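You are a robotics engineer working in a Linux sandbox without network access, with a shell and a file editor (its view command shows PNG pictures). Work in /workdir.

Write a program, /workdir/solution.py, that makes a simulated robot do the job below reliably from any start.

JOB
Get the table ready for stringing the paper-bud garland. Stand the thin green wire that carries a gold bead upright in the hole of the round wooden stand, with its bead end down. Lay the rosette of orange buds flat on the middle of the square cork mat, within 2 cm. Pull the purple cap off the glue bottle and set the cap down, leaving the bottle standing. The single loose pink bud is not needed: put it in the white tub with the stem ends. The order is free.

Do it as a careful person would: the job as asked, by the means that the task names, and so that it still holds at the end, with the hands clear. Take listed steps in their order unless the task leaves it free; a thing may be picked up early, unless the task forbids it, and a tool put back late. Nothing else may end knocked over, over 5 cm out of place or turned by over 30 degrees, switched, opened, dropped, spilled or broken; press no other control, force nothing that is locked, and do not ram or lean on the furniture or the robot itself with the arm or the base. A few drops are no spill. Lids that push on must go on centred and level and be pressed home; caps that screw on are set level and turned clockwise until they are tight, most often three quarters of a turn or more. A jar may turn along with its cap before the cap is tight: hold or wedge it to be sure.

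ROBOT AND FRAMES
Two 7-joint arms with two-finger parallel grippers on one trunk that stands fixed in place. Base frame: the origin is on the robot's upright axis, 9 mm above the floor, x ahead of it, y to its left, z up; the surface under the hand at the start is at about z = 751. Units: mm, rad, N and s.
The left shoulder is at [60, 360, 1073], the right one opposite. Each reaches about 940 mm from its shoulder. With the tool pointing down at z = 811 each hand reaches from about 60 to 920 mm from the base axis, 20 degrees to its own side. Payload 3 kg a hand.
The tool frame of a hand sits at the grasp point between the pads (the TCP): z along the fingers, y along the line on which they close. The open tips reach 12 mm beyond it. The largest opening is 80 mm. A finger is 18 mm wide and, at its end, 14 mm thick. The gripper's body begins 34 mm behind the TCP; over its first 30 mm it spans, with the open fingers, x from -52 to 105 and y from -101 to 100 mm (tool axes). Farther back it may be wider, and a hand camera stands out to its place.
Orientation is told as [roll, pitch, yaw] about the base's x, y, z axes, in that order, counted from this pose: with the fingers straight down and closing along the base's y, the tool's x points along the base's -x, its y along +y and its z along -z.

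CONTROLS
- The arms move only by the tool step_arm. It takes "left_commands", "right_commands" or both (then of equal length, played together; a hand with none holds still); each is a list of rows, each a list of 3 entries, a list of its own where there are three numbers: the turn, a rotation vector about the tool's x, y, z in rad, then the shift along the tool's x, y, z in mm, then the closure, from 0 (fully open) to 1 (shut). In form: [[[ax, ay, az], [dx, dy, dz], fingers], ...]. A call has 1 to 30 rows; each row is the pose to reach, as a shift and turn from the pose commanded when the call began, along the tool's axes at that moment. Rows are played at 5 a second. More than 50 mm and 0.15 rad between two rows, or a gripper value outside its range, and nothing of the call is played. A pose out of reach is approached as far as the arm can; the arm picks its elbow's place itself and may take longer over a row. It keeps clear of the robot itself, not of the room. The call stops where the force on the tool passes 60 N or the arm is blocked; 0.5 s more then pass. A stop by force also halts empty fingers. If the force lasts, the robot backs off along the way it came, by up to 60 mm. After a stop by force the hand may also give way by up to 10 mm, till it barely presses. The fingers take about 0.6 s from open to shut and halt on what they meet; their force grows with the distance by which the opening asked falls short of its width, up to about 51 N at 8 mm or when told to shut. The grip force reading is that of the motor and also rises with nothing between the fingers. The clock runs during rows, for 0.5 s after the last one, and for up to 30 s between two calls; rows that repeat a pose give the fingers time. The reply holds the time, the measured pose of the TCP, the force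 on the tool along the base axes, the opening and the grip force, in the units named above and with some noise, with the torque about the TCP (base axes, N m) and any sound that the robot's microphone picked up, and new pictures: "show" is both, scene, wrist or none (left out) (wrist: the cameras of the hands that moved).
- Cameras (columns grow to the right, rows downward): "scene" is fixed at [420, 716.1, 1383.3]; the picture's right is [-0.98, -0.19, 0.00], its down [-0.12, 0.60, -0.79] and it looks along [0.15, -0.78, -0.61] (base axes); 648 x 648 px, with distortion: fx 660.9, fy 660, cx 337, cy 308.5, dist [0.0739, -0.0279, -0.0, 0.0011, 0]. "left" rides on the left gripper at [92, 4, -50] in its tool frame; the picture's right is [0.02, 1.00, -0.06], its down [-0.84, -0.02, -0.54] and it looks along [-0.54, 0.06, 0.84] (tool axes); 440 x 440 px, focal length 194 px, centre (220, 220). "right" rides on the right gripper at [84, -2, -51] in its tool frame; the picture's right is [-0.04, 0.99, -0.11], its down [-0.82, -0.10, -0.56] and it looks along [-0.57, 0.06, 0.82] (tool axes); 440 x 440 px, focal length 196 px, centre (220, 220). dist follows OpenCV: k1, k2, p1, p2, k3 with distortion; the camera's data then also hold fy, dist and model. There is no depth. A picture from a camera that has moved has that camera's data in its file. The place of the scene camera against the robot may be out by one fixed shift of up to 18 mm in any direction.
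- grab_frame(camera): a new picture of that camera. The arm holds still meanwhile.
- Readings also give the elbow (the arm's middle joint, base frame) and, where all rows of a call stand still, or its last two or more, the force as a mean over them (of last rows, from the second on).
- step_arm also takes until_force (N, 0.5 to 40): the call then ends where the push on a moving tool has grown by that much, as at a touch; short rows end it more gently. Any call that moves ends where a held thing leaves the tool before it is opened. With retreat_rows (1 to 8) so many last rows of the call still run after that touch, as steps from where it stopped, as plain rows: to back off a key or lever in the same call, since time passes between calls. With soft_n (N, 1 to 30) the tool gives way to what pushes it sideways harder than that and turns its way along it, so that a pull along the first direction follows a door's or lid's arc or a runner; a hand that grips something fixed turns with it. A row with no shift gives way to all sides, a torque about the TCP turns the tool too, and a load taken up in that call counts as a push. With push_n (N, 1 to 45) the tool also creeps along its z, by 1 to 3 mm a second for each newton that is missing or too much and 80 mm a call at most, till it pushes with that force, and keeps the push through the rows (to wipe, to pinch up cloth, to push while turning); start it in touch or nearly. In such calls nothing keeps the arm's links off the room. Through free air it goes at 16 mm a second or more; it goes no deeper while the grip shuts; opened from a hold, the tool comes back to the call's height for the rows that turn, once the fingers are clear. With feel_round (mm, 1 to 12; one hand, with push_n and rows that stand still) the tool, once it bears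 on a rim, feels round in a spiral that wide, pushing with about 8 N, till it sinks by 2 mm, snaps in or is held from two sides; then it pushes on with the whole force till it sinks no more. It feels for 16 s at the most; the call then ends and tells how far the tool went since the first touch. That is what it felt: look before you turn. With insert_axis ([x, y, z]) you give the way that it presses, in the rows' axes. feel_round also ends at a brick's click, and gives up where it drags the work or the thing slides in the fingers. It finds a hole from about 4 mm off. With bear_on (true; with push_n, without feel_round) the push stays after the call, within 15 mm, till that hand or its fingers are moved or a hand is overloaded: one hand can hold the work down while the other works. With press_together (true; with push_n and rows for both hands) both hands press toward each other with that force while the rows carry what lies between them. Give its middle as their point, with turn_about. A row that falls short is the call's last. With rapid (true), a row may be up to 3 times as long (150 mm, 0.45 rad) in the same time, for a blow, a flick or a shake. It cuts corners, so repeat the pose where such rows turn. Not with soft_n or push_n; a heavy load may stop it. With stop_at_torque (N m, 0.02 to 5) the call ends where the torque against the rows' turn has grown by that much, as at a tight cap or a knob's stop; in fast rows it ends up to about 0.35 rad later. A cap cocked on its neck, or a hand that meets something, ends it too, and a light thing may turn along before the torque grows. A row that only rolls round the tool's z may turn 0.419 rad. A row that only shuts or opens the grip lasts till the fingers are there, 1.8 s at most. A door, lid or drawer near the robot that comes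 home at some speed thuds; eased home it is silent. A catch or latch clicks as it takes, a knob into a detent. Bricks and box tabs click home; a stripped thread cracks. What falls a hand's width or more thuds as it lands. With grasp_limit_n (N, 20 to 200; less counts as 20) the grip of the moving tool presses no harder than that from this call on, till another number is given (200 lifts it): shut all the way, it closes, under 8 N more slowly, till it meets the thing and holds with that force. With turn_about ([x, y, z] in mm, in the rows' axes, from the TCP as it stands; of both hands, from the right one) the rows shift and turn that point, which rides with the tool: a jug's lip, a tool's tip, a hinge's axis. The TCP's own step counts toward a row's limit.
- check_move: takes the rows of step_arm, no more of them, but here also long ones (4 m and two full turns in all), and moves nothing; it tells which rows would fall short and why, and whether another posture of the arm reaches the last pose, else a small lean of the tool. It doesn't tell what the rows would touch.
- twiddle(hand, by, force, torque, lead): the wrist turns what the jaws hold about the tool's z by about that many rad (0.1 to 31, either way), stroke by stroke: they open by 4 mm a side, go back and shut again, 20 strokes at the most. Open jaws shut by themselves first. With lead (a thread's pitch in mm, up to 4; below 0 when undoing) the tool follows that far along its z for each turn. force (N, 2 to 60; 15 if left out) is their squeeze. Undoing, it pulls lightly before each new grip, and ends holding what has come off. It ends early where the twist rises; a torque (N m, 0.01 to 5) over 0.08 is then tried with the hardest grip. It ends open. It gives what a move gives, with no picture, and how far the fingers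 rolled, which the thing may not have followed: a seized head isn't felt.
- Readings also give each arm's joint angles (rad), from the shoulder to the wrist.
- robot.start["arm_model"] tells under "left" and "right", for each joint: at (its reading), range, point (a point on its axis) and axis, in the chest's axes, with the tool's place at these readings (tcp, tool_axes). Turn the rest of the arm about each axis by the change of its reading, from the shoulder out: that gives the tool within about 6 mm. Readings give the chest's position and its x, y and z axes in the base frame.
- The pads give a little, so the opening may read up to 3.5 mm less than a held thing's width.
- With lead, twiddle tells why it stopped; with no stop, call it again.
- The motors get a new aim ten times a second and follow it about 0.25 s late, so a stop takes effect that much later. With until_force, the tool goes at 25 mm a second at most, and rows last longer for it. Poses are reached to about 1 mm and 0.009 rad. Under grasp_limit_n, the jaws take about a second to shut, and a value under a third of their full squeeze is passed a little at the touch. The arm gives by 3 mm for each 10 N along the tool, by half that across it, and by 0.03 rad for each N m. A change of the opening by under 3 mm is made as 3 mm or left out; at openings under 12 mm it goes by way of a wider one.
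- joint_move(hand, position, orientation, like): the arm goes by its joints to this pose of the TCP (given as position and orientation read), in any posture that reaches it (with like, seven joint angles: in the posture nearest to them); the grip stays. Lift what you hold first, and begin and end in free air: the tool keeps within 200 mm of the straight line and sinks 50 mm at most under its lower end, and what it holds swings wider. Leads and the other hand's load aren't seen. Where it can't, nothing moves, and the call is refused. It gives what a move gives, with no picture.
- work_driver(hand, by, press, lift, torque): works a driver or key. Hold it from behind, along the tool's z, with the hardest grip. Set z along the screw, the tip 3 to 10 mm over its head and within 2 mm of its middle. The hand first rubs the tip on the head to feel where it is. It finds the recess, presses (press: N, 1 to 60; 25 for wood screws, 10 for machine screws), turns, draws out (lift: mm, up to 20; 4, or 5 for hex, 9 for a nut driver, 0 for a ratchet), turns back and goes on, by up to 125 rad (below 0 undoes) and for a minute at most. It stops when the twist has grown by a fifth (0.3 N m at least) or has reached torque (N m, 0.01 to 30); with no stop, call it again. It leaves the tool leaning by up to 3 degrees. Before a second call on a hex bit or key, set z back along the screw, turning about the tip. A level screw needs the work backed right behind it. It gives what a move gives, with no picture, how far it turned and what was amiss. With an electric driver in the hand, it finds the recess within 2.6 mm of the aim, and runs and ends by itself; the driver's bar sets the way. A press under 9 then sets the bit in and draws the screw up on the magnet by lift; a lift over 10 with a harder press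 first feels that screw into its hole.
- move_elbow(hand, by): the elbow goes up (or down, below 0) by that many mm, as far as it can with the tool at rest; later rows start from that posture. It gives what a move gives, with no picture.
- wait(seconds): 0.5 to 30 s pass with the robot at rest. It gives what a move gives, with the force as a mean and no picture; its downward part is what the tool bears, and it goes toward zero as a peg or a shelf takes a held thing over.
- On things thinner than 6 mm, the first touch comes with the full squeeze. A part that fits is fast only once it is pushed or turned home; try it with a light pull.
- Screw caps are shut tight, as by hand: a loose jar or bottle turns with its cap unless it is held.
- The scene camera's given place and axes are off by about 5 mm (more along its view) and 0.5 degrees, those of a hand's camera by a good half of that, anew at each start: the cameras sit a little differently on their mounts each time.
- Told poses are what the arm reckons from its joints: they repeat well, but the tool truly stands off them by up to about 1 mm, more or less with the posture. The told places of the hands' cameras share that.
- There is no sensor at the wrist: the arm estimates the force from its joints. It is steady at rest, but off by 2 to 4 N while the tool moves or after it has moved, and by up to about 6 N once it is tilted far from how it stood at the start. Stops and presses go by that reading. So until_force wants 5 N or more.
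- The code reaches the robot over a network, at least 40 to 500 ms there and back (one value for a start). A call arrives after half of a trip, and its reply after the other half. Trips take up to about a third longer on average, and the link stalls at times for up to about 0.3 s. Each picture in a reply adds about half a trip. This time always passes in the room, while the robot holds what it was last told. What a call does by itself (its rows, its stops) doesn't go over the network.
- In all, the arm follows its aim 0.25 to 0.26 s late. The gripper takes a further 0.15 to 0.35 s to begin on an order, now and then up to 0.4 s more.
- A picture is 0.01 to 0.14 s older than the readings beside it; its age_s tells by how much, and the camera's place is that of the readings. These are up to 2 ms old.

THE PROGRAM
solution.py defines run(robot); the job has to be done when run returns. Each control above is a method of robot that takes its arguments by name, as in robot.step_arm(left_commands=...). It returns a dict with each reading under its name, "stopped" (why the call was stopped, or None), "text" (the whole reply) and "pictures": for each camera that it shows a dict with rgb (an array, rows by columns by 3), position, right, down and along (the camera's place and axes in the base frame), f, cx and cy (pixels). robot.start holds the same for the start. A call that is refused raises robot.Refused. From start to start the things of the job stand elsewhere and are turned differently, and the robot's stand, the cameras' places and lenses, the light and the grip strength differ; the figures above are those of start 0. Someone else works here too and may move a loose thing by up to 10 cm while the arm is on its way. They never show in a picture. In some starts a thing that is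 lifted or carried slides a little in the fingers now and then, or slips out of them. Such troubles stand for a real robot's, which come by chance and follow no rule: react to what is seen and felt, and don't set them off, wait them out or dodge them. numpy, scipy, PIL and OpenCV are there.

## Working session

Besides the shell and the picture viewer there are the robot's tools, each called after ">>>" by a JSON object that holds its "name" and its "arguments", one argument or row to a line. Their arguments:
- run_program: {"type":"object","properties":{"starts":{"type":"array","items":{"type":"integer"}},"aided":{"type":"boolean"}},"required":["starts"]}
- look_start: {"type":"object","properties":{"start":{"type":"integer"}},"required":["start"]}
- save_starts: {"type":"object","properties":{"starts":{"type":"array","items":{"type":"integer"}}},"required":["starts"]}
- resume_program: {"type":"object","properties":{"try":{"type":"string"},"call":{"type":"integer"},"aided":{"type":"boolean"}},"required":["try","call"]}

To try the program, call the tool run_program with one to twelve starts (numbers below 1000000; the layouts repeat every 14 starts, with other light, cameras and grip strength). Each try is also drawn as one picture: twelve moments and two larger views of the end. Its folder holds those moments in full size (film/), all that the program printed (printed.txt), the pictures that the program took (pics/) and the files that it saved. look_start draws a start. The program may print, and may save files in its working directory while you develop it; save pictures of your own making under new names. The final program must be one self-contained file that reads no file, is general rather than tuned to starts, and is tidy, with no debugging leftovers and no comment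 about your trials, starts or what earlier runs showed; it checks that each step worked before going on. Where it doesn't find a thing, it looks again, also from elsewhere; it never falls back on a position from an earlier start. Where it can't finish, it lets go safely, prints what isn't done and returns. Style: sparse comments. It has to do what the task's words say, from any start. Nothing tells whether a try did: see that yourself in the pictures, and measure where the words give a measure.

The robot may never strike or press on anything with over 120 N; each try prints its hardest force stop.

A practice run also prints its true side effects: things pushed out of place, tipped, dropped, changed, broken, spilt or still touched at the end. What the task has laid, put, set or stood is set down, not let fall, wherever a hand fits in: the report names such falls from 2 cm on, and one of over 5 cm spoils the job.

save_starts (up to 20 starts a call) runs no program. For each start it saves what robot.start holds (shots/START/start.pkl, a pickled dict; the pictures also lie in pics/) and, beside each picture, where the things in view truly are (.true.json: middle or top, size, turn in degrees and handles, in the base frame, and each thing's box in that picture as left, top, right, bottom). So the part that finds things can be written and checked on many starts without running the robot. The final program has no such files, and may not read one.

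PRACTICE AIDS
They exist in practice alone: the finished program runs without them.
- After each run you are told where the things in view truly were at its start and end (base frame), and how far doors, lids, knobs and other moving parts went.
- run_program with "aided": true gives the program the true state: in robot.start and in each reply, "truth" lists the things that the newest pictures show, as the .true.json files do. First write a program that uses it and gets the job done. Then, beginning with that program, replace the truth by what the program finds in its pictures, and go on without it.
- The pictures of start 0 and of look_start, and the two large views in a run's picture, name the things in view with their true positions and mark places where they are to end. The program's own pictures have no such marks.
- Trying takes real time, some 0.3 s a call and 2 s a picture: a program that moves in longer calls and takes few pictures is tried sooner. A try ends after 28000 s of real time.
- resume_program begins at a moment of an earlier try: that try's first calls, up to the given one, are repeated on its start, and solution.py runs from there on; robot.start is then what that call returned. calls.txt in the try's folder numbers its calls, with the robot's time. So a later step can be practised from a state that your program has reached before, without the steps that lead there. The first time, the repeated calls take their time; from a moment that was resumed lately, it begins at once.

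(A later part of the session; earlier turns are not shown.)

```bash
cd /workdir; cat dev/src/f_scene.py; sed -n 1,330p dev/src/g_job.py
```

```text
# ---------------------------------------------------------------- keeping track of the table

# Where the left hand looks from: x, y, height over the table, yaw, lean. The right hand mirrors it.
NEAR, FAR = (520, 190, 270, 0, -20), (720, 170, 350, 0, -5)
OUTWARD, INWARD = (600, 210, 250, 70, -15), (600, 180, 250, -85, -10)
CLOSE_IN, OUTER, FAR_INWARD = (400, 170, 230, 0, -20), (560, 400, 260, 0, -10), (740, 170, 340, -50, -5)
PARKED = (400, 430, 320, 0, 0)


class Scene:
    """The height of the table and the places of the things, as the hands' cameras show them."""

    def __init__(self, link, arms):
        self.link, self.arms = link, arms
        self.table, self.felt = ROUGH_TABLE_HEIGHT, False
        self.mounts = {arm.side: np.zeros(6) for arm in arms}
        self.marks, self.things, self.ground = [], {}, None
        self.seen, self.placed = set(), set()
        self.sought = ['mat', 'tub', 'stand', 'bottle', 'rosette', 'bud', 'wire']

    def station(self, arm, x, y, height, yaw, lean):
        return tool((x, y * arm.outward, self.table + height), yaw * arm.outward, lean)

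    def look(self, arm):
        picture = self.link.robot.grab_frame(camera=arm.side)['pictures'][arm.side]
        return View(picture, arm.side, self.mounts[arm.side])

    def go_both(self, station):
        goals = {arm: self.station(arm, *station) for arm in self.arms}
        count = max(len(arm.line(goal, 45)) for arm, goal in goals.items())
        rows = {arm: arm.line(goal, 45, count) for arm, goal in goals.items()}
        stopped = self.link.play({arm: r + r[-1:] for arm, r in rows.items()})
        if stopped:
            raise Trouble(f'the hands {stopped}')

    def survey(self, stations):
        """Looks over the whole table with both hands and leaves them parked."""
        views = []
        for station in stations:
            self.go_both(station)
            views += [self.look(arm) for arm in self.arms]
        self.go_both(PARKED)
        if not self.marks:
            self.marks = [(s.kind, s.view, s.view.project(at(s.xy, self.table + KINDS[kind].middle)))
                          for kind in self.sought if KINDS[kind].middle
                          for s in self.sightings(kind, views) if s.score > .75]
            self.calibrate()
            for view in views:
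                view.remount(self.mounts[view.side])
        self.seen = {kind for kind in self.sought if self.locate(kind, views)}
        self.ground = Ground(views, self.table, [self.things[kind] for kind in self.seen])

    def calibrate(self):
        """Finds how the cameras sit on their brackets and the height of the table, from the things seen by both."""
        kinds = sorted({kind for kind, _, _ in self.marks})
        places = [np.median([view.on_plane(pixel, self.table + KINDS[k].middle)
                             for k, view, pixel in self.marks if k == kind], 0) for kind in kinds]

        def misfit(guess):
            mounts, table = dict(zip(self.mounts, guess[:12].reshape(2, 6) * MOUNT_SPREAD)), guess[12]
            places = dict(zip(kinds, guess[13:].reshape(-1, 2)))
            for view in {view for _, view, _ in self.marks}:
                view.remount(mounts[view.side])
            errors = [view.project(at(places[kind], table + KINDS[kind].middle)) - pixel
                      for kind, view, pixel in self.marks]
            return np.r_[np.ravel(errors) / .4, guess[:12], (table - self.table) / (.2 if self.felt else 30)]

        best = least_squares(misfit, np.r_[np.zeros(12), self.table, np.ravel(places)], loss='soft_l1', f_scale=1.5).x
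        self.mounts = dict(zip(self.mounts, best[:12].reshape(2, 6) * MOUNT_SPREAD))
        if not self.felt:
            self.table = best[12]

    def note_touch(self, height):
        if not self.felt or abs(height - self.table) < 3:
            first, self.table, self.felt = not self.felt, height, True
            if first:
                self.calibrate()

    def sightings(self, kind, views, within=np.inf):
        """The sightings, one from each picture, of the place that the pictures support best."""
        centre = self.things[kind].xy if kind in self.things else np.zeros(2)
        found = [replace(s, view=view) for view in views for s in KINDS[kind].finder(view, self.table, self.things)
                 if s.score > .3 and norm(s.xy - centre) < within]
        found.sort(key=lambda s: s.score)
        groups = [list({s.view: s for s in found if norm(s.xy - lead.xy) < 25 and s.lying == lead.lying}.values())
                  for lead in found if lead.score > .45]
        return max(groups, key=lambda group: sum(s.score ** 3 for s in group), default=[])

    def is_at(self, kind, xy):
        return kind in self.things and norm(self.things[kind].xy - xy) < 25

    def locate(self, kind, views, within=np.inf):
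        group = self.sightings(kind, views, within)
        strayed = group and kind in self.placed and not self.is_at(kind, group[0].xy)
        if not group or len(views) > 1 and sum(s.score for s in group) < (1.5 if strayed else .75):
            return None
        weights = [s.score ** 3 / s.view.pixel_size(at(s.xy, self.table)) ** 2 for s in group]
        best = group[np.argmax(weights)]
        self.things[kind] = replace(best, xy=np.average([s.xy for s in group], 0, weights))
        return self.things[kind]

    def check(self, kind, arm):
        """Finds the thing anew from where the hand is, and notices if the bottle has been moved."""
        view = self.look(arm)
        if kind != 'bottle' and 'bottle' in self.things:
            for bottle in self.sightings('bottle', [view], 150):
                if bottle.score > .6 and norm(bottle.xy - self.things['bottle'].xy) > 12:
                    self.things['bottle'] = bottle
        return self.locate(kind, [view], 150)

    def obstacles(self, *ignored):
        things = [thing for thing in self.things.values() if thing.kind not in ignored]
        if 'wire' in self.placed:
            things.append(replace(self.things['stand'], kind='standing wire'))
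        return Obstacles(self.ground, self.table, things)

    def free_spots(self, obstacles, radius, step=5):
        """Places on the cloth with that much room round them, and how much they have."""
        room = obstacles.room[::step, ::step]
        return GRID.xy[::step, ::step][room > radius], room[room > radius]


# ---------------------------------------------------------------- the job

HOVER, CARRY, FINGERTIP = 150, 62, 12
MOST_ROUNDS, MOST_TRIES = 24, 4
ASKEW = (0, -25, 25, 180, 155, 205)
GENTLE_GRIP, FIRM_GRIP, FULL_GRIP = 20, 30, 200
# The wire is held by its bead; in the tool's axes these are the bead's place and the way to the tip.
WIRE_LEAN, MOST_WIRE_TILT, THREAD_DEPTH, THREAD_REACH = 25, 10, 13, 932
PROBES = np.vstack([(0, 0), *circles(1.2, 6), *circles(2.4, 12)])
THREAD_LEAN = 90 + np.degrees(WIRE_SLOPE) - WIRE_LEAN
BEAD_SEAT, WIRE_WAY = np.array([3., 0., 8.3]), turn('y', -THREAD_LEAN)[:, 2]
FINGER_CORNER = np.array([9., 0., FINGERTIP])
COLLAR_HOLD, BODY_HOLD, CAP_HOLD, PULL, PULL_OPENING = 90, 62, 121.5, 32, 36
# A fallen cap is taken aslant, with its middle at this place in the tool, and stood up by leaning the other way.
CAP_SEAT, CAP_TAKING_LEAN, CAP_STANDING_LEAN = np.array([-.5, 0., 11.2]), 30, 52


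@dataclass
class Grasp:
    """How a thing is taken: the opening before, the gap that shows it is held, and its extent in the hand."""
    opening: float
    gaps: tuple
    points: np.ndarray


GRASPS = {
    'bud': Grasp(30, (1.5, 12), box((-28, 28), (-5, 5), (5, 12))),
    'rosette': Grasp(76, (36, 58), box((-27, 27), (-27, 27), (4, 12))),
    'cap': Grasp(27, (5, 27), box((-14, 14), (-7, 7), (0, 19))),
    'wire': Grasp(32, (8, 15), BEAD_SEAT + np.outer(np.linspace(WIRE_STUB, WIRE_STUB - WIRE_LENGTH, 15), WIRE_WAY)),
    'bottle': Grasp(56, (16, 24), np.zeros((0, 3))),
}


@dataclass
class Load:
    """What a hand holds, and where it can be set down if things go wrong."""
    kind: str
    points: np.ndarray
    refuge: Pose
    joints: np.ndarray


def tracked(pose, before, after):
    """The pose, shifted and turned as the thing's estimate was."""
    period = 360 if before.lying and after.lying else KINDS[before.kind].symmetry
    angle = (after.yaw - before.yaw + period / 2) % period - period / 2 if period else 0.
    return pose.turned(turn('z', angle), at(before.xy, 0.)).moved(at(after.xy - before.xy, after.base - before.base))


def seated(point, yaw, lean, seat):
    """The pose in which that place of the tool is at the point."""
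    pose = tool(point, yaw, lean)
    return pose.moved(-pose.axes @ seat)


def upright(point, yaw):
    """The pose, leaning toward the yaw, in which the held wire stands with its tip on that point."""
    return seated(point + WIRE_STUB * UP, yaw + 180, -THREAD_LEAN, BEAD_SEAT)


class Job:
    def __init__(self, robot):
        self.link = Link(robot)
        self.arms = [Arm(self.link, side) for side in ('left', 'right')]
        self.scene = Scene(self.link, self.arms)
        self.things, self.placed = self.scene.things, self.scene.placed
        self.failures = Counter()
        self.blocked_grasps = []
        self.bottle_home, self.cap_off = None, False

    @property
    def table(self):
        return self.scene.table

    def other(self, arm):
        return self.arms[1 - self.arms.index(arm)]

    # Getting about

    def travel(self, arm, joints, floor=HOVER + 20, ignored=()):
        tips = finger_points(arm.gap)
        if arm.load:
            tips = np.vstack([tips, arm.load.points])
        path = way_round(arm, joints, self.scene.obstacles(*ignored), tips, self.other(arm), floor)
        if path is None:
            raise Trouble(f'there is no clear way for the {arm.side} hand')
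        arm.follow(path, 28 if arm.load else 42)

    def park(self, arm):
        goal = self.scene.station(arm, *PARKED)
        if norm(arm.pose.position - goal.position) > 40 or norm(arm.pose.rotation_to(goal)) > .2:
            arm.opening = 80.
            self.travel(arm, arm.chain.solve(goal, HOME_JOINTS), HOVER + 50)

    def survey(self, *stations):
        if self.scene.ground:
            for arm in self.arms:
                self.park(arm)
        self.scene.survey(stations or (NEAR, FAR))
        for arm in self.arms:
            arm.parked_neighbour = cKDTree(self.other(arm).outline())

    def need(self, *kinds):
        for stations in ((OUTWARD, FAR, INWARD, NEAR), (CLOSE_IN, OUTER, FAR_INWARD, FAR, NEAR)):
            if not self.scene.seen.issuperset(kinds):
                self.survey(*stations)
        for kind in kinds:
            if kind not in self.scene.seen:
                raise Trouble(f'the {kind} is not to be seen')

    def confirm(self, kind, arm):
        """Looks at the thing from where the hand is, and if need be from higher up."""
        thing = self.scene.check(kind, arm)
        if not thing:
            arm.move(arm.pose.raised(max(self.table + HOVER + 50 - arm.pose.position[2], 10)))
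            thing = self.scene.check(kind, arm)
        if not thing:
            self.scene.seen.discard(kind)
            raise Trouble(f'the {kind} is not where it was')
        return thing

    def approach(self, kind, make_plan, looks, floor=HOVER + 20):
        """Goes through the first poses of a plan, looking at the thing; plans anew if it has been moved.

        Returns the plan and its route, corrected by what was seen last.
        """
        for _ in range(4):
            plan = make_plan()
            if not plan:
                raise Trouble(f'the {kind} is out of reach')
            arm, before, bottle = plan.arm, self.things[kind], self.things.get('bottle')
            if not self.other(arm).load:
                self.park(self.other(arm))
            if not arm.load:
                arm.opening = plan.legs[0].opening
            self.travel(arm, plan.starts[0], floor)
            route = plan.route
            for k in range(looks):
                arm.move(route[k])
                after = self.confirm(kind, arm)
                route = [tracked(pose, before, after) for pose in plan.route]
                if (norm(after.xy - before.xy) > 12 or norm(route[0].rotation_to(plan.route[0])) > .25
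                        or kind != 'bottle' and self.things.get('bottle') is not bottle):
                    if k:
                        arm.move(plan.route[0])
                    break
            else:
                if norm(arm.pose.position - route[looks - 1].position) > 16:
                    arm.move(route[looks - 1])
                return plan, route
        raise Trouble(f'the {kind} does not stay put')

    def touch_down(self, arm, pose, above, below):
        """Goes down to the pose by feel. Returns how far over it the hand met something, or None."""
        arm.move(pose.raised(above), 15)
        height = None
        while arm.feel(UP * (pose.position[2] - below - arm.pose.position[2])):
            earlier, height = height, arm.pose.position[2] - pose.position[2]
            if height < 2.5 or earlier is not None and earlier - height < 1.5:
                return height
        return None

    def withdraw(self, arm):
        arm.move(arm.pose.backed(45), 20)
        if arm.pose.position[2] < self.table + HOVER - 10:
            arm.move(arm.pose.raised(self.table + HOVER - arm.pose.position[2]))

    def set_down(self, arm, pose, play=(-6, 14)):
        """Lowers the load until it bears, lets go and withdraws."""
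        kind = arm.load.kind
        height = self.touch_down(arm, pose, 20, 8)
        if height is None or not play[0] < height < play[1]:
            raise Trouble(f'the {kind} did not come down where it should')
        if kind in ('bud', 'rosette'):
            arm.nudge(1.3 * UP)
        arm.open(min(arm.gap + 18, 80), gently=True)
        self.withdraw(arm)

    # Taking small things from the table

    def taking_plan(self, arm, thing, costs, routes, ignored):
        within = ['tub'] * (thing.base == TUB_FLOOR) + ['mat'] * (thing.base == MAT_TOP)
        grasps = stack(routes)[:, -1]
        for blocked in self.blocked_grasps:
            alike = abs(grasps.axes[..., 1] @ blocked.axes[:, 1]) > .95
            costs = costs + 40 * (alike & (norm(grasps.position - blocked.position) < 6))
        obstacles = self.scene.obstacles(thing.kind, *within, *ignored)
        return choose(costs, Leg(arm, routes, obstacles, GRASPS[thing.kind].opening))

    def grasp_plan(self, arm, kind, *ignored):
        """The fingers come straight down."""
        thing = self.things[kind]
        turns = range(0, 360, 45) if kind == 'rosette' or kind == 'cap' and not thing.lying else ASKEW
        options = list(product(turns, (0, -7, 7) if thing.lying else (0,)))
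        poses = [tool(at(thing.xy + shift * heading(thing.yaw), self.table + thing.base + FINGERTIP), thing.yaw + angle)
                 for angle, shift in options]
        routes = [[pose.raised(by) for by in (HOVER - FINGERTIP, CARRY - FINGERTIP, 20, 0)] for pose in poses]
        costs = [8 * (angle % 45 > 0) + abs(shift) / 2 for angle, shift in options]
        return self.taking_plan(arm, thing, costs, routes, ignored)

    def slant_plan(self, arm, kind, *ignored):
        """The fingers lean toward the end that is to be the lower one."""
        thing = self.things[kind]
        height, lean, seat = ((BEAD_RADIUS, WIRE_LEAN, BEAD_SEAT) if kind == 'wire'
                              else (CAP_RADIUS, CAP_TAKING_LEAN, CAP_SEAT))
        point = at(thing.xy, self.table + thing.base)
        grasp = seated(point + height * UP, thing.yaw, lean, seat)
        route = [tool(point + HOVER * UP, thing.yaw), tool(point + CARRY * UP, thing.yaw), grasp.raised(20), grasp]
        return self.taking_plan(arm, thing, [0], [route], ignored)

    def pick(self, kind, arm, planner):
        _, route = self.approach(kind, lambda: planner(arm, kind), 3 if planner == self.grasp_plan else 2)
        slack = 3 if self.scene.felt else 9
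        height = self.touch_down(arm, route[-1], slack + 6, slack + 2)
        if height is None or height > slack + 1.5:
            self.blocked_grasps.append(route[-1])
            raise Trouble(f'the fingers did not get down beside the {kind}')
        if kind != 'wire':
            arm.nudge(.7 * UP)
        if kind == 'rosette':
            arm.pinch(2 * ROSETTE_RADIUS - 4.5 - min(self.failures[kind], 2))
        else:
            arm.shut(GENTLE_GRIP, 5 if kind == 'wire' else 0)
        low, high = GRASPS[kind].gaps
        if not low < arm.gap < high:
            raise Trouble(f'the fingers did not shut on the {kind}')
        if kind == 'wire':
            arm.shut(FULL_GRIP)
        thing = self.things.pop(kind)
        self.placed.discard(kind)
        arm.load = Load(kind, GRASPS[kind].points, arm.pose, arm.joints)
        arm.move(arm.pose.raised(self.table + CARRY - arm.pose.position[2]), 12)
        if not self.holds(arm):
            raise Slip(f'the {kind} did not come up with the fingers')
        if not thing.base:
            self.scene.note_touch(self.table + height)
        return thing

    def holds(self, arm):
        """Whether the load is still in the fingers; the gap can't tell that of the soft rosette."""
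        kind, pose = arm.load.kind, arm.pose
        if kind == 'rosette':
            view = self.scene.look(arm)
            return view.read(view.green, pose.place(lathe(((9, 8), (12, 8), (15, 8))))).mean() > .1
        low, high = GRASPS[kind].gaps
        return low < arm.gap < high

    def able_arm(self, kind, *planners):
        """The arm that can best carry out all these plans for the thing; the bottle is moved if it is in the way."""
        def best(*ignored):
            choices = ([planner(arm, kind, *ignored) for planner in planners] for arm in self.arms)
            return min(filter(all, choices), key=lambda plans: sum(plan.cost for plan in plans), default=None)

        found = best()
        if not found and 'bottle' in self.things and (unhindered := best('bottle')):
            self.move_bottle_aside(unhindered)
            found = best()
        if not found:
            raise Trouble(f'no hand can bring the {kind} to its place')
        return found[0].arm

    # The bud and the rosette

    def laying_plan(self, arm, target, *ignored):
        height = self.table + FINGERTIP + {'tub': TUB_FLOOR, 'mat': MAT_TOP}[target]
        thing = self.things[target]
        poses = [tool(at(thing.xy, height), thing.yaw + yaw) for yaw in range(0, 360, 30)]
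        routes = [[pose.raised(self.table + CARRY - height), pose] for pose in poses]
        return choose([0] * len(routes), Leg(arm, routes, self.scene.obstacles(target, *ignored), 50))

    def transfer(self, kind, target):
        self.need(kind, target)
        arm = self.able_arm(kind, self.grasp_plan, lambda arm, *ignored: self.laying_plan(arm, target, *ignored))
        thing = self.pick(kind, arm, self.grasp_plan)
        _, route = self.approach(target, lambda: self.laying_plan(arm, target), 1, CARRY)
        self.set_down(arm, route[-1])
        self.things[kind] = replace(thing, xy=self.things[target].xy)
        self.confirm(kind, arm)
        self.placed.add(kind)

    def bud_is_away(self):
        return 'bud' in self.placed and self.things['tub'].covers(self.things['bud'].xy, np.subtract(TUB_SIZE, 10))

    def rosette_is_laid(self):
        return 'rosette' in self.placed and norm(self.things['rosette'].xy - self.things['mat'].xy) < 11

    # Moving the bottle

    def bottle_spots(self, obstacles):
        """Free places for the bottle, with a cost for getting it there."""
        start = self.things['bottle'].xy
        spots, room = self.scene.free_spots(obstacles, BOTTLE_RADIUS + 22)
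        near = norm(spots - start) < 480
        spots, room = spots[near], room[near]
        hurdles = np.array([obstacles.highest(start, spot, BOTTLE_RADIUS) for spot in spots])
        costs = norm(spots - start) / 12 + hurdles / 2 + 12 * ramp(room, 75, 40)
        return spots[hurdles <= TALL], costs[hurdles <= TALL]

    def carrying_plan(self, goal):
        start, obstacles = self.things['bottle'].xy, self.scene.obstacles('bottle')
        lift, costs, routes = obstacles.highest(start, goal, BOTTLE_RADIUS) + 12, [], []
        for yaw, lean in product(range(-180, 180, 30), (0, 20)):
            pose = tool(at(start, 0.), yaw, lean)
            pose = pose.raised(self.table + COLLAR_HOLD - pose.place(finger_points(0))[:, 2].min())
            way = [pose.moved(at(share * (goal - start), lift)) for share in np.linspace(0, 1, 4)]
            routes.append([pose.raised(95), pose.raised(50), pose, *way, way[-1].raised(-lift)])
            costs.append(lean / 4)
        return cheapest(choose(costs, Leg(arm, routes, obstacles, GRASPS['bottle'].opening)) for arm in self.arms)

    def carry_bottle(self, goal):
        """Takes the bottle by its collar and carries it upright and unturned, just clear of what lies between."""
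        plan, route = self.approach('bottle', lambda: self.carrying_plan(goal), 2, HOVER + 50)
        arm, pose, bottle = plan.arm, route[2], self.things['bottle']
        if self.bottle_home is None:
            self.bottle_home = bottle.xy
        arm.move(pose, 8, until_force=8)
        low, high = GRASPS['bottle'].gaps
        if arm.shut(FIRM_GRIP) > high:
            arm.open(GRASPS['bottle'].opening, gently=True)
            pose = pose.raised(3.5)
            arm.move(pose)
            arm.shut(FIRM_GRIP)
        if not low < arm.gap < high:
            raise Trouble('the fingers did not shut on the collar of the bottle')
        arm.load = Load('bottle', GRASPS['bottle'].points, pose, arm.joints)
        lift, there = route[3].position[2] - route[2].position[2], pose.moved(at(goal - bottle.xy, 0.))
        arm.move(pose.raised(lift), 6)
```

```bash
cd /workdir; sed -n '331,$p' dev/src/g_job.py
```

```text
        arm.move(there.raised(lift), 16)
        height = self.touch_down(arm, there, min(lift, 20), 6)
        if height is None or height > 14:
            raise Trouble('the bottle did not come down where it should')
        arm.open(GRASPS['bottle'].opening, gently=True)
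        self.things['bottle'] = replace(bottle, xy=goal)
        arm.move(there.raised(95), 20)
        if norm(self.confirm('bottle', arm).xy - goal) < 4:
            self.things['bottle'].xy = goal

    def move_bottle_aside(self, plans):
        self.need('bottle')
        points = np.vstack([stack(plan.route).place(HAND_POINTS).reshape(-1, 3) for plan in plans]
                           + [plan.arm.chain.link_points(plan.starts[0][None])[0] for plan in plans])
        points = points[points[:, 2] < self.table + BOTTLE_TOP + 60]
        spots, costs = self.bottle_spots(self.scene.obstacles('bottle'))
        distances = cKDTree(points[:, :2]).query(spots)[0]
        costs = np.where(distances > 70, costs + 20 * ramp(distances, 130, 70), np.inf)
        for k in np.argsort(costs)[:6]:
            if np.isfinite(costs[k]) and self.carrying_plan(spots[k]):
                return self.carry_bottle(spots[k])
        raise Trouble('there is no room to move the bottle aside')

    def bottle_is_home(self):
        return self.bottle_home is None or norm(self.things['bottle'].xy - self.bottle_home) < 20

    def return_bottle(self):
        self.need('bottle')
        spots, _ = self.scene.free_spots(self.scene.obstacles('bottle'), BOTTLE_RADIUS + 4, 1)
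        if not len(spots) or norm(spots - self.bottle_home).min() > 42:
            raise Trouble('the place of the bottle is taken')
        self.bottle_home = spots[norm(spots - self.bottle_home).argmin()]
        self.carry_bottle(self.bottle_home)

    # The cap

    def uncapping_plan(self, spots, costs):
        """One hand holds the bottle from its own side, the other pulls the cap up from across."""
        obstacles, plans = self.scene.obstacles('bottle'), []
        for holder in self.arms:
            options = list(product(range(len(spots)), (-85, -70, -100, -55, -115, -40)))
            holds, pulls = [], []
            for k, yaw in options:
                hold = tool(at(spots[k], self.table + BODY_HOLD), yaw * holder.outward, 85, 180).backed(2)
                pull = tool(at(spots[k], self.table + CAP_HOLD), yaw * holder.outward + 180, 25)
                holds.append([hold.backed(60).raised(110), hold.backed(60), hold])
                pulls.append([pull.backed(40).raised(30), pull, pull.raised(PULL)])
            plans.append(choose([costs[k] + abs(yaw + 85) / 10 for k, yaw in options], Leg(holder, holds, obstacles, 80),
                                Leg(self.other(holder), pulls, obstacles, PULL_OPENING)))
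        return cheapest(plans)

    def cap_rest_plan(self, arm, *poses):
        """Where to set the cap down; the poses, of which the last one does it, are given for a cap at the origin."""
        obstacles, bottle = self.scene.obstacles(), self.things['bottle'].xy
        spots, room = self.scene.free_spots(obstacles, 36)
        off_way = cKDTree(np.linspace(bottle, self.bottle_home, 30)).query(spots)[0]
        costs = norm(spots - arm.pose.position[:2]) / 12 + 20 * ramp(room, 80, 36) + 60 * ramp(off_way, 90, 45)
        options = list(product(np.argsort(costs)[:50], range(0, 360, 30)))
        routes = [[pose.turned(turn('z', yaw), 0.).moved(at(spots[k], self.table))
                   for pose in (poses[-1].raised(42), *poses)] for k, yaw in options]
        if routes:
            ends = stack(routes)[:, -1]
            apart = cKDTree(self.other(arm).outline()[:, :2]).query(ends.place(HAND_POINTS[::2])[..., :2])[0].min(1)
            costs = costs[[k for k, _ in options]] + 5 * norm(arm.pose.rotation_to(ends)) + 200 * ramp(apart, 50, 20)
            if plan := choose(costs, Leg(arm, routes, obstacles, 30)):
                return plan
        raise Trouble('there is no room to set the cap down')

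    def rest_cap(self, arm, plan):
        self.travel(arm, plan.starts[0], CARRY)
        self.set_down(arm, plan.route[-1], (-8, 20))
        self.things['cap'] = Thing('cap', plan.route[-1].position[:2])
        self.placed.add('cap')
        self.scene.check('cap', arm)

    def cap_is_on(self, arm):
        view = self.scene.look(arm)
        axis = at(self.things['bottle'].xy, self.table) + np.outer(np.arange(112, 122), UP)
        return view.read(view.violet, axis[:, None] + at(circles(1.5, 4)[0], 0.)).mean() > .5

    def cap_is_down(self):
        return 'cap' in self.placed and not self.things['cap'].lying

    def fetch_cap(self):
        """Stands up a cap that has fallen; where there is no room for that, lays it where there is."""
        self.need('cap')
        slant = self.things['cap'].lying and cheapest(self.slant_plan(arm, 'cap') for arm in self.arms)
        if slant and slant.cost < 40:
            arm = slant.arm
            self.pick('cap', arm, self.slant_plan)
            poses = [seated((CAP_LENGTH / 2 + 1) * UP, 0, -CAP_STANDING_LEAN, CAP_SEAT)]
        else:
            arm = self.able_arm('cap', self.grasp_plan)
            cap = self.pick('cap', arm, self.grasp_plan)
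            poses = [seated(CAP_RADIUS * UP, cap.yaw, CAP_TAKING_LEAN, CAP_SEAT)] * cap.lying
            poses.append(arm.load.refuge.moved(-at(cap.xy, self.table + cap.base)))
        self.rest_cap(arm, self.cap_rest_plan(arm, *poses))

    def uncap(self):
        if self.cap_off:
            return self.fetch_cap()
        self.need('bottle')

        def in_place():
            return self.uncapping_plan([self.things['bottle'].xy], [0])

        plan = in_place()
        if not plan:
            spots, costs = self.bottle_spots(self.scene.obstacles('bottle'))
            costs += norm(spots - (540, -40)) / 10
            order = np.argsort(costs)[:150]
            plan = self.uncapping_plan(spots[order], costs[order])
            if not plan:
                raise Trouble('there is no room to hold the bottle')
            self.carry_bottle(plan.legs[1].routes[plan.option][1].position[:2])
        plan, route = self.approach('bottle', in_place, 2, HOVER + 50)
        holder, puller = plan.arm, self.other(plan.arm)
        if self.bottle_home is None:
            self.bottle_home = self.things['bottle'].xy
        if self.failures['cap'] and not self.cap_is_on(holder):
            return self.note_cap_off()
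        holder.move(route[-1], 10, until_force=10)
        if not 30 < holder.shut(FULL_GRIP) < 44:
            raise Trouble('the fingers did not shut on the bottle')
        across = holder.pose.axes[:2, 1]
        centre = self.things['bottle'].xy
        self.things['bottle'] = replace(self.things['bottle'],
                                        xy=centre + across * (across @ (holder.pose.position[:2] - centre)))
        self.pull_cap(holder, puller, plan)
        holder.feel(-8 * UP)
        holder.open(gently=True)
        self.withdraw(holder)

    def note_cap_off(self):
        self.cap_off = True
        self.scene.sought.append('cap')

    def pull_cap(self, holder, puller, plan):
        hover, grip, _ = plan.legs[1].routes[plan.option]
        shift = at(self.things['bottle'].xy - grip.position[:2], 0.)
        puller.opening = PULL_OPENING
        self.travel(puller, plan.starts[1], HOVER + 50)
        puller.move(hover.moved(shift))
        puller.move(grip.moved(shift), 8, until_force=10)
        if not 5 < puller.shut(FULL_GRIP) < 15:
            raise Trouble('the fingers did not shut on the cap')
        rest = self.cap_rest_plan(puller, Pose((CAP_HOLD - CAP_PROFILE[0][1]) * UP, grip.axes))
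        puller.nudge(PULL * UP, 2)
        if self.cap_is_on(holder):
            raise Trouble('the cap did not come off')
        self.note_cap_off()
        puller.load = Load('cap', GRASPS['cap'].points, rest.route[-1], rest.starts[0])
        puller.nudge(-48 * unit(at(grip.axes[:, 2], 0.)))
        if not self.holds(puller):
            raise Slip('the cap did not stay in the fingers')
        self.rest_cap(puller, rest)

    # The wire

    def threading_plan(self, arm, *ignored):
        stand, costs, routes = self.things['stand'], [], []
        radial = bearing(stand.xy - arm.chain.shoulder[:2])
        for swing in range(-120, 121, 8):
            pose = upright(at(stand.xy, self.table + STAND_TOP), radial + swing)
            routes.append([pose.moved(turn('z', radial + swing) @ shift)
                           for shift in ((-50, 20, 50), (-24, 10, 12), (0, 0, 0), (0, 0, -THREAD_DEPTH))])
            costs.append(abs(swing) / 20)
        return choose(costs, Leg(arm, routes, self.scene.obstacles('stand', *ignored), GRASPS['wire'].opening))

    def overreach(self, arm):
        return norm(at(self.things['stand'].xy, self.table + STAND_TOP) - arm.chain.shoulder) - THREAD_REACH

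    def drawing_plan(self, arm, *ignored):
        """The fingertips take the stand as near to its middle as they get."""
        stand, costs, routes = self.things['stand'], [], []
        radial = bearing(stand.xy - arm.chain.shoulder[:2])
        back = at(-heading(radial), 0.)
        for swing, lean, short in product(range(-20, 21, 5), (35, 39.5, 44, 48, 52), range(-3, 22, 3)):
            pose = tool(at(stand.xy - short * heading(radial + swing), self.table + STAND_TOP - 4),
                        radial + swing, lean, 180)
            pose = pose.moved(-pose.axes @ FINGER_CORNER)
            routes.append([pose.moved(40 * back).raised(60), pose.backed(30), pose,
                           pose.moved((self.overreach(arm) + 11) * back)])
            costs.append(2 * short + abs(swing) / 10)
        return choose(costs, Leg(arm, routes, self.scene.obstacles(*ignored), 80, least_bend=.62))

    def draw_stand_nearer(self):
        arm = self.able_arm('stand', self.drawing_plan)
        _, (hover, near, grip, drawn) = self.approach('stand', lambda: self.drawing_plan(arm, 'stand'), 1)
        arm.move(near, 15)
        arm.move(grip, 5, until_force=10)
        ahead = unit(at(grip.axes[:, 2], 0.))
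        short = (at(self.things['stand'].xy, 0.) - arm.pose.place(FINGER_CORNER[None])[0]) @ ahead + 2
        if short > 0:
            arm.nudge(min(short, 9) * ahead, 3)
        if not 54 < arm.shut(GENTLE_GRIP, 50) < 76:
            raise Trouble('the fingers did not shut on the stand')
        arm.nudge(drawn.position - grip.position + UP, 3)
        arm.open(gently=True)
        arm.move(hover.moved(drawn.position - grip.position), 20)
        self.confirm('stand', arm)

    def stand_wire(self):
        self.need('wire', 'stand')
        if min(map(self.overreach, self.arms)) > 0:
            return self.draw_stand_nearer()
        arm = self.able_arm('wire', self.slant_plan, self.threading_plan)
        self.pick('wire', arm, self.slant_plan)
        _, route = self.approach('stand', lambda: self.threading_plan(arm), 1, CARRY)
        self.thread(arm, route[1], route[2])
        arm.nudge(1.3 * UP)
        arm.open(GRASPS['wire'].opening, gently=True)
        arm.move(arm.pose.backed(45), 10)
        if not shows_wire_standing(self.scene.look(arm), self.table, self.things['stand']):
            raise Trouble('the wire does not stand')
        self.placed.add('wire')
        self.withdraw(arm)

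    def wire_stands(self):
        return 'wire' in self.placed and 'wire' not in self.scene.seen

    def wire_tip(self, arm, view):
        pose = arm.pose
        found = self.holds(arm) and find_held_wire(view, pose.position + pose.axes @ BEAD_SEAT, pose.axes @ WIRE_WAY)
        if not found or found[1] @ -UP < np.cos(np.radians(MOST_WIRE_TILT)):
            raise Slip('the wire has slipped in the fingers')
        return found[0]

    def thread(self, arm, beside, pose):
        """Sets the tip over the hole by eye, and probes round that place until it sinks in."""
        for offset in PROBES:
            arm.move(beside, 15)
            view = self.scene.look(arm)
            tip, hole = self.wire_tip(arm, view), find_hole(view, self.table, self.things['stand'])
            if hole is None:
                raise Trouble('the hole is not to be seen')
            self.things['stand'].xy = hole
            arm.settle(arm.pose.moved(at(hole + offset - tip[:2], 0.)))
            arm.feel(UP * (pose.position[2] - THREAD_DEPTH - 4 - arm.pose.position[2]))
            depth = pose.position[2] - arm.pose.position[2]
            if depth > 7:
                self.wire_tip(arm, self.scene.look(arm))
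                return
            arm.nudge(max(depth + 10, 6) * UP)
        raise Trouble('the wire does not find the hole')

    # The whole

    def let_go(self, arm, slipped):
        """Sets down what the hand still holds, and brings it clear."""
        load = arm.load
        if load and (not slipped or self.holds(arm)):
            if load.kind == 'bottle':
                arm.move(load.refuge.raised(max(arm.pose.position[2] - load.refuge.position[2], 12)), 16)
            else:
                arm.move(arm.pose.raised(25), 12)
                self.travel(arm, arm.chain.solve(load.refuge.raised(45), load.joints), CARRY)
            self.touch_down(arm, load.refuge, 12 if load.kind == 'bottle' else 25, 10)
            if load.kind == 'cap':
                self.things['cap'] = Thing('cap', load.refuge.position[:2])
                self.placed.add('cap')
        if load or arm.pose.position[2] < self.table + HOVER + 20:
            arm.open(min(arm.gap + 30, 80), gently=True)
            self.withdraw(arm)

    def recover(self, trouble):
        for arm in sorted(self.arms, key=lambda arm: (not arm.load, -arm.pose.position[2])):
            for _ in range(3):
                try:
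                    self.let_go(arm, isinstance(trouble, Slip))
                    break
                except Trouble as more:
                    trouble = more

    def do(self):
        steps = {'bud': ('put the pink bud in the tub', self.bud_is_away, lambda: self.transfer('bud', 'tub')),
                 'rosette': ('lay the rosette on the mat', self.rosette_is_laid, lambda: self.transfer('rosette', 'mat')),
                 'cap': ('take the cap off the bottle', self.cap_is_down, self.uncap),
                 'wire': ('stand the wire in its hole', self.wire_stands, self.stand_wire),
                 'bottle': ('put the bottle back', self.bottle_is_home, self.return_bottle)}
        for _ in range(MOST_ROUNDS):
            kind, name = 'table', 'look over the table'
            try:
                self.survey(*(() if self.scene.ground else (NEAR, OUTWARD, FAR, INWARD)))
                kind = next((k for k, (_, done, _) in steps.items() if self.failures[k] < MOST_TRIES and not done()), None)
                if not kind:
                    break
                name, _, step = steps[kind]
                step()
            except Trouble as trouble:
                print(f'Could not {name}: {trouble}.')
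                self.failures[kind] += 1
                self.recover(trouble)
                if self.failures['table'] >= MOST_TRIES:
                    break
        undone = [name for name, done, _ in steps.values() if not done()]
        print('Not done: ' + '; '.join(undone) + '.' if undone else 'The table is ready.')


def run(robot):
    Job(robot).do()
```

```bash
cd /workdir; cat dev/x_e.py dev/ed.py dev/ev_held.py dev/mk.py dev/src/x_debug.py dev/x_debug.py 2>/dev/null; cat dev/load.py dev/offline.py dev/pics.py dev/tr.sh dev/mkres.py; ls runs | tail -30
```

```text
def run(robot):
    j,r=resumed(robot); arm=j.arms[0]; arm.opening=0
    def say(tag): _print(tag,arm.pose.position-j.table*UP,'F',arm.reading('contact_force'),'stand',r.truth['stand'],'wire',r.truth['wire'][2],arm.pose.local(np.array(r.truth['wire'][0])))
    try:
        j.pick('wire',arm,j.slant_plan)
        st=j.things['stand']; back=unit(arm.chain.shoulder[:2]-st.xy); j.things['stand']=replace(st,xy=st.xy+20*back)
        Leg.__init__.__defaults__=(.62,); p=j.threading_plan(arm); j.things['stand']=st
        j.travel(arm,p.starts[0],CARRY); arm.move(p.route[2].raised(8),15); say('over')
        arm.feel(-14*UP,pace=1); say('touch')
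        ax=arm.pose.axes
        for n in (3,3,6):
            s=arm.link.play({arm:[arm.row(shift=at(back*1.5*k,0.)@ax) for k in (0,0,0,1,2,3,4,5,6)]},push_n=n,insert_axis=[*map(float,-UP@ax)]); say('push %s'%s)
        arm.nudge(10*UP); say('up')
    finally: _pickle.dump(_PICS,open('state.pkl','wb'))
def sub(p,*pairs):
    p='/workdir/dev/'+p; s=open(p).read()
    for a,b in pairs:
        assert s.count(a)==1,(p,a,s.count(a))
        s=s.replace(a,b)
    open(p,'w').write(s)
def between(p,a,b,new):
    p='/workdir/dev/'+p; s=open(p).read(); i=s.index(a); k=s.index(b,i) if b else len(s)
    open(p,'w').write(s[:i]+new+s[k:])
import sys,time; sys.path.insert(0,'/workdir/dev')
from holes import *
for R,n0 in hole_calls(*sys.argv[1:]):
  for n in [k for k in R.files if k<=n0][-2:]:
    v=R.view(n); P=R.pose(n,v.side); bead=P.place(BEAD_SEAT[None])[0]; way=P.axes@WIRE_WAY; T=R.state[n]['truth']
    t=time.time(); f=find_held_wire(v,bead,way); t=time.time()-t
    if f is None: print(R.dir[-10:],n,None); continue
    tip,w=f; A=np.array([unit(at(P.axes[:,2],0.)),P.axes[:,1]]); mid=tip-70*w
    h=find_hole(v,R.state[n]['table'],R.things(n)['stand']) if n==n0 else None
    print(R.dir[-10:],n,'tilt',np.degrees(A@-w).round(1),'true',T['wire'][2],'tip-nominal',(A@(tip-bead-26*way)).round(1),'mid err',(A@(mid-T['wire'][0])).round(1),'hole err',h is not None and (A[:,:2]@(h-T['stand'][0][:2])).round(1),'%.2f'%t)
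import sys,glob
src=''.join(open(f).read() for f in sorted(glob.glob('/workdir/dev/src/*.py')))
for t in sys.argv[1:]:
    if t!='final': src+='\n\n'+open('/workdir/dev/'+t+'.py').read()
open('/workdir/solution.py','w').write(src)
print(len(src.splitlines()),'lines')
import time as _time, pickle as _pickle, traceback as _tb
np.set_printoptions(precision=1, suppress=True, linewidth=200)
_LOG=open('trace.txt','w',buffering=1); _N=[0]; _T0=_time.time(); _JOB=[]; _PICS={}
def _log(*a): print('[%3d %5.0f]'%(_N[0],_time.time()-_T0),*a,file=_LOG)
_print=print
def print(*a,**k):
    if 'file' in k: return _print(*a,**k)
    _log('PRINT',*a)
    if str(a[0])[:1].isupper(): _print('[%d]'%_N[0],str(a[0])[:230],*a[1:])
_NAMES={'cork mat':'mat','white tub':'tub','wire stand':'stand','glue bottle':'bottle','dyed paper bud':'bud','garland wire':'wire','glue cap':'cap'}
class _Robot:
    def __init__(s,r): s.r=r; s.start=r.start; s.Refused=r.Refused; s.truth={}
    def note(s,rep):
        T=rep.get('truth') or []; T=T['things'] if isinstance(T,dict) else T
        for t in T:
            if t['name'] in _NAMES and 'centre' in t and 'size' in t:
                k=_NAMES[t['name']]; v=(t['centre'],t['yaw'],t['tilt'])
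                if s.truth.get(k)!=v:
                    held=''
                    for a in (_JOB[0].arms if _JOB else []):
                        if a.load and a.load.kind==k and a.side+'_position' in rep:
                            P=Pose(np.array(rep[a.side+'_position']),Rotation.from_euler('xyz',rep[a.side+'_orientation']).as_matrix()@FINGERS_DOWN)
                            held='inhand %s'%P.local(np.array(v[0]))
                    _log('   truth',k,*v,held); s.truth[k]=v
    def __getattr__(s,name):
        def call(**k):
            _N[0]+=1; rep=getattr(s.r,name)(**k)
            if name=='step_arm':
                for h in('left','right'):
                    if h+'_commands' in k:
                        heard=[l for l in rep['text'].splitlines() if 'heard' in l]
                        _log(h[0],len(k[h+'_commands']),{a:b for a,b in k.items() if 'commands' not in a} or '',np.array(rep[h+'_position']),'gap',rep[h+'_finger_gap'],rep[h+'_grasp_force'],'F',np.array(rep[h+'_contact_force']),'q',np.array(rep[h+'_joint angles']),'TOUCH' if 'as much as was' in (rep['stopped'] or '') else (rep['stopped'] or ''),*heard)
            else:
                _log(name,k)
                if _JOB: 
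                    j=_JOB[0]; _PICS[_N[0]]=dict(placed=set(j.placed),mounts=dict(j.scene.mounts),table=j.table,things={a:replace(b,view=None).__dict__ for a,b in j.things.items()},readings={a:b for a,b in j.link.readings.items() if a not in('pictures','truth','text')},truth=dict(s.truth))
            s.note(rep)
            if name!='step_arm' and _N[0] in _PICS: _PICS[_N[0]]['truth']=dict(s.truth)
            return rep
        return call
def _trace(cls,names,show=lambda r:''):
    for n in names:
        def wrap(f,n=n):
            def g(self,*a,**k):
                t=_time.time(); _a=[x.side if isinstance(x,Arm) else x for x in a if isinstance(x,(str,Arm))]
                if show is None: _log('>>',n,*_a)
                r=f(self,*a,**k)
                if show: _log('  <',n,*_a,show(r),'(%.1fs)'%(_time.time()-t))
                return r
            return g
        setattr(cls,n,wrap(getattr(cls,n)))
_trace(Job,['transfer','uncap','stand_wire','return_bottle','carry_bottle','recover','survey','pull_cap','fetch_cap','move_bottle_aside','draw_stand_nearer'],None)
_trace(Job,[n for n in dir(Job) if n.endswith('_plan')],lambda p:p and (p.arm.side,round(float(p.cost),1),p.option,p.starts[0].round(1).tolist()))
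_trace(Job,['touch_down','holds'],lambda r:r if r is None else round(float(r),1))
_trace(Scene,['locate'],lambda t:t and (t.xy.round(1).tolist(),round(float(t.yaw),1),t.base,round(float(t.score),2))+('lying',)*t.lying)
_GROUNDS={}; _gi=Ground.__init__
def _ground_init(self,*a):
    import zlib
    _gi(self,*a); _GROUNDS[_N[0]]=zlib.compress(_pickle.dumps(self.__dict__),1)
Ground.__init__=_ground_init
_fh=find_hole
def find_hole(*a):
    r=_fh(*a); _log('  < hole',r); return r
def run(robot):
    r=_Robot(robot); r.note(robot.start); j=Job(r); _JOB.append(j)
    try: j.do()
    finally:
        _log('table',j.table,j.scene.mounts); _pickle.dump(_PICS,open('state.pkl','wb')); _pickle.dump(_GROUNDS,open('ground.pkl','wb'))
import sys,glob,types; sys.path.insert(0,'/workdir/dev')
from data import *
def build():
    return ''.join(open(f).read() for f in sorted(glob.glob('/workdir/dev/src/*.py')))
_m=types.ModuleType('sol'); sys.modules['sol']=_m
exec(compile(build(),'/workdir/solution.py','exec'),_m.__dict__)
globals().update({k:v for k,v in _m.__dict__.items() if not k.startswith('__')})
sol=_m
import json,os
np.set_printoptions(precision=2,suppress=True,linewidth=170)
def picture(path):
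    d=json.load(open(path[:-4]+'.json')); d['rgb']=cv2.imread(path)[...,::-1].copy(); return d
def view_of(path,mounts=None):
    side='left' if 'left' in os.path.basename(path) else 'right'
    v=View(picture(path),side,np.zeros(6) if mounts is None else np.array(mounts[side])); v.name=os.path.basename(path)[:-4]; return v
def run_dir(tag): return sorted(glob.glob('/workdir/runs/'+tag))[0]
def views_of(tag,mounts=None):
    return [view_of(f,mounts) for f in sorted(glob.glob(run_dir(tag)+'/pics/*.png')) if 'scene' not in f and '/000_' not in f]
def crop(v,p,r,size=200):
    q=v.project(np.array(p,float)) if len(p)==3 else p
    return cv2.resize(cv2.getRectSubPix(v.rgb.astype(np.uint8),(2*r,2*r),(float(q[0]),float(q[1]))),(size,size),interpolation=cv2.INTER_CUBIC)
def sheet(ims,cols,out='a'):
    ims=list(ims)
    while len(ims)%cols: ims.append(ims[0]*0)
    cv2.imwrite('/workdir/view/%s.png'%out,np.vstack([np.hstack(ims[k:k+cols]) for k in range(0,len(ims),cols)])[...,::-1].astype(np.uint8))
import pickle as _pk
class Run:
    """pictures of a traced run, by call number"""
    def __init__(s,tag):
        s.dir=run_dir(tag); s.state=_pk.load(open(s.dir+'/state.pkl','rb'))
        files=sorted(f for f in glob.glob(s.dir+'/pics/*.png') if '/000_' not in f)
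        s.files=dict(zip(sorted(s.state),files))
    def view(s,n): return view_of(s.files[n],s.state[n]['mounts'])
    def pose(s,n,side):
        r=s.state[n]['readings']
        return Pose(np.array(r[side+'_position']),Rotation.from_euler('xyz',r[side+'_orientation']).as_matrix()@FINGERS_DOWN)
    def things(s,n): return {k:Thing(**v) for k,v in s.state[n]['things'].items()}
import sys; sys.path.insert(0,'/workdir/dev')
from load import *
import pickle,os
F={'cork mat':'mat','white tub':'tub','wire stand':'stand','glue bottle':'bottle','bud rosette':'rosette','dyed paper bud':'bud','garland wire':'wire'}
def things_of(T):
    out={}
    for n,k in F.items():
        t=T[n]; c=np.array(t['centre'][:2]); yaw=t['yaw']
        if k=='wire': yaw+=90; c=c+43*heading(yaw)
        if k=='bud': c=c-11*heading(yaw)
        out[k]=Thing(k,c,yaw)
    return out
def _grounds():
    f='/workdir/dev/grounds.pkl'
    if not os.path.exists(f):
        out={}
        for s,log,T in surveys():
            V=[View(p,c,np.zeros(6)) for r in log for c,p in r['pictures'].items() if c!='scene']
            out[s%14]=(T,Ground(V,T['white tub']['foot_top_z'][0],things_of(T).values()).__dict__)
        pickle.dump(out,open(f,'wb'))
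    return pickle.load(open(f,'rb'))
G=_grounds()
def job(lay):
    T,g=G[lay]
    class Rb: start=pickle.load(open('/workdir/shots/%d/start.pkl'%lay,'rb'))
    j=Job(Rb); sc=j.scene; sc.table=T['white tub']['foot_top_z'][0]; sc.ground=Ground.__new__(Ground); sc.ground.__dict__.update(g)
    sc.things.update(things_of(T))
    for a in j.arms:
        P=sc.station(a,*PARKED); Rb.start[a.side+'_joint angles']=a.chain.solve(P,HOME_JOINTS); Rb.start[a.side+'_position']=P.position
    Rb.start['left_orientation']=Rb.start['right_orientation']=[0,0,0]
    for a in j.arms: a.parked_neighbour=cKDTree(j.other(a).outline())
    return j
def show(p): return '   -  ' if not p else '%s%5.0f'%(p.arm.side[0],p.cost)
if __name__=='__main__':
    for lay in range(14):
        j=job(lay); out=[]
        for k in('bud','rosette'): out+=[k[:3]]+[show(j.grasp_plan(a,k)) for a in j.arms]
        out+=['mat']+[show(j.laying_plan(a,'mat','rosette')) for a in j.arms]
        j.things['rosette'].xy=j.things['mat'].xy
        out+=['wire']+[show(j.slant_plan(a,'wire')) for a in j.arms]+['nb']+[show(j.slant_plan(a,'wire','bottle')) for a in j.arms]
        out+=['thr']+[show(j.threading_plan(a,'wire')) for a in j.arms]+['nb']+[show(j.threading_plan(a,'wire','bottle')) for a in j.arms]
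        out+=['cap',show(j.uncapping_plan([j.things['bottle'].xy],[0]))]
        print('%2d'%lay,*out)
def job_at(tag,call):
    import zlib
    R=Run(tag); st=R.state[max(n for n in R.state if n<=call)]; j=job(int(tag.split('start')[1])%14); sc=j.scene
    g=pickle.load(open(R.dir+'/ground.pkl','rb')); sc.ground.__dict__.update(pickle.loads(zlib.decompress(g[max(n for n in g if n<=call)])))
    sc.ground.heights=sc.ground.heights.clip(0,CLUTTER_HEIGHT)
    sc.table=st['table']; sc.things.clear(); sc.things.update({k:Thing(**v) for k,v in st['things'].items()}); sc.placed.update(st['placed'])
    j.link.readings=dict(j.link.readings,**st['readings'])
    return j
import sys; sys.path.insert(0,'/workdir/dev')
from load import *
R=Run(sys.argv[1]); ns=[int(a) for a in sys.argv[2:]] or list(R.files)[-6:]
print(ns)
sheet([R.view(n).rgb for n in ns],3)
#!/bin/bash
# tr.sh tag from to : part of a trace
awk -F'[][ ]+' -v a=$2 -v b=$3 '$2>=a && $2<=b' /workdir/runs/$1*/trace.txt | sed -E 's/np.int64\(([0-9]+)\)/\1/; s/ +/ /g; s/; the commanded pose is now the measured one//; s/\{.until_force.: /{uf /; s/\{.grasp_limit_n.: /{gl /; s/grab_frame \{.camera.: /pic /; s/^\[ ?([0-9]+) [0-9]+\]/\1/' | grep -v "^[0-9]* pic" | sed -E "s/ q \[[^]]*\]/${Q}/" | cut -c1-${4:-170}
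"""mkres.py TAG CALL TAIL: solution + debug + embedded state of that run + an experiment"""
import sys,base64,zlib,subprocess; sys.path.insert(0,'/workdir/dev')
from offline import *
tag,call,tail=sys.argv[1],int(sys.argv[2]),sys.argv[3]
R=Run(tag); st=R.state[max(n for n in R.state if n<=call)]
gf=R.dir+'/ground.pkl'
g=pickle.load(open(gf,'rb')) if os.path.exists(gf) else None
g=pickle.loads(zlib.decompress(g[max(n for n in g if n<=call)])) if g else G[int(tag.split('start')[1])%14][1]
model=pickle.load(open('/workdir/shots/%d/start.pkl'%(int(tag.split('start')[1])%14),'rb'))['arm_model']
blob=base64.b64encode(zlib.compress(pickle.dumps((st,g,model)))).decode()
subprocess.run(['python','/workdir/dev/mk.py','x_debug'])
open('/workdir/solution.py','a').write('''
def resumed(robot):
    import base64,zlib
    st,g,model=_pickle.loads(zlib.decompress(base64.b64decode(%r)))
    for k,v in st['readings'].items(): robot.start.setdefault(k,v)
    robot.start.setdefault('arm_model',model)
    r=_Robot(robot); r.truth.update(st['truth']); r.note(robot.start); j=Job(r); _JOB.append(j); sc=j.scene
    sc.table,sc.felt,sc.mounts=st['table'],True,st['mounts']; sc.marks=[None]
    sc.things.update({k:Thing(**v) for k,v in st['things'].items()}); sc.seen=set(sc.things); sc.placed.update(st.get('placed',()))
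    sc.ground=Ground.__new__(Ground); sc.ground.__dict__.update(g)
    for a in j.arms:
        o=j.other(a); P=sc.station(o,*PARKED); a.opening=a.gap
        a.parked_neighbour=cKDTree(np.vstack([P.place(HAND_POINTS),o.chain.link_points(o.chain.solve(P,HOME_JOINTS)[None])[0]]))
    return j,r
'''%blob+open('/workdir/dev/'+tail+'.py').read())
030_start0
030_start1
030_start18
030_start3
030_start5
030_start6
030_start7
030_start8
031_start1
032_start6
033_start6
034_start0
034_start10
034_start11
034_start12
034_start3
034_start5
034_start7
035_start14
035_start15
035_start16
035_start20
035_start22
035_start23
035_start27
035_start32
036_start32
037_start32
038_start32
039_start32
```

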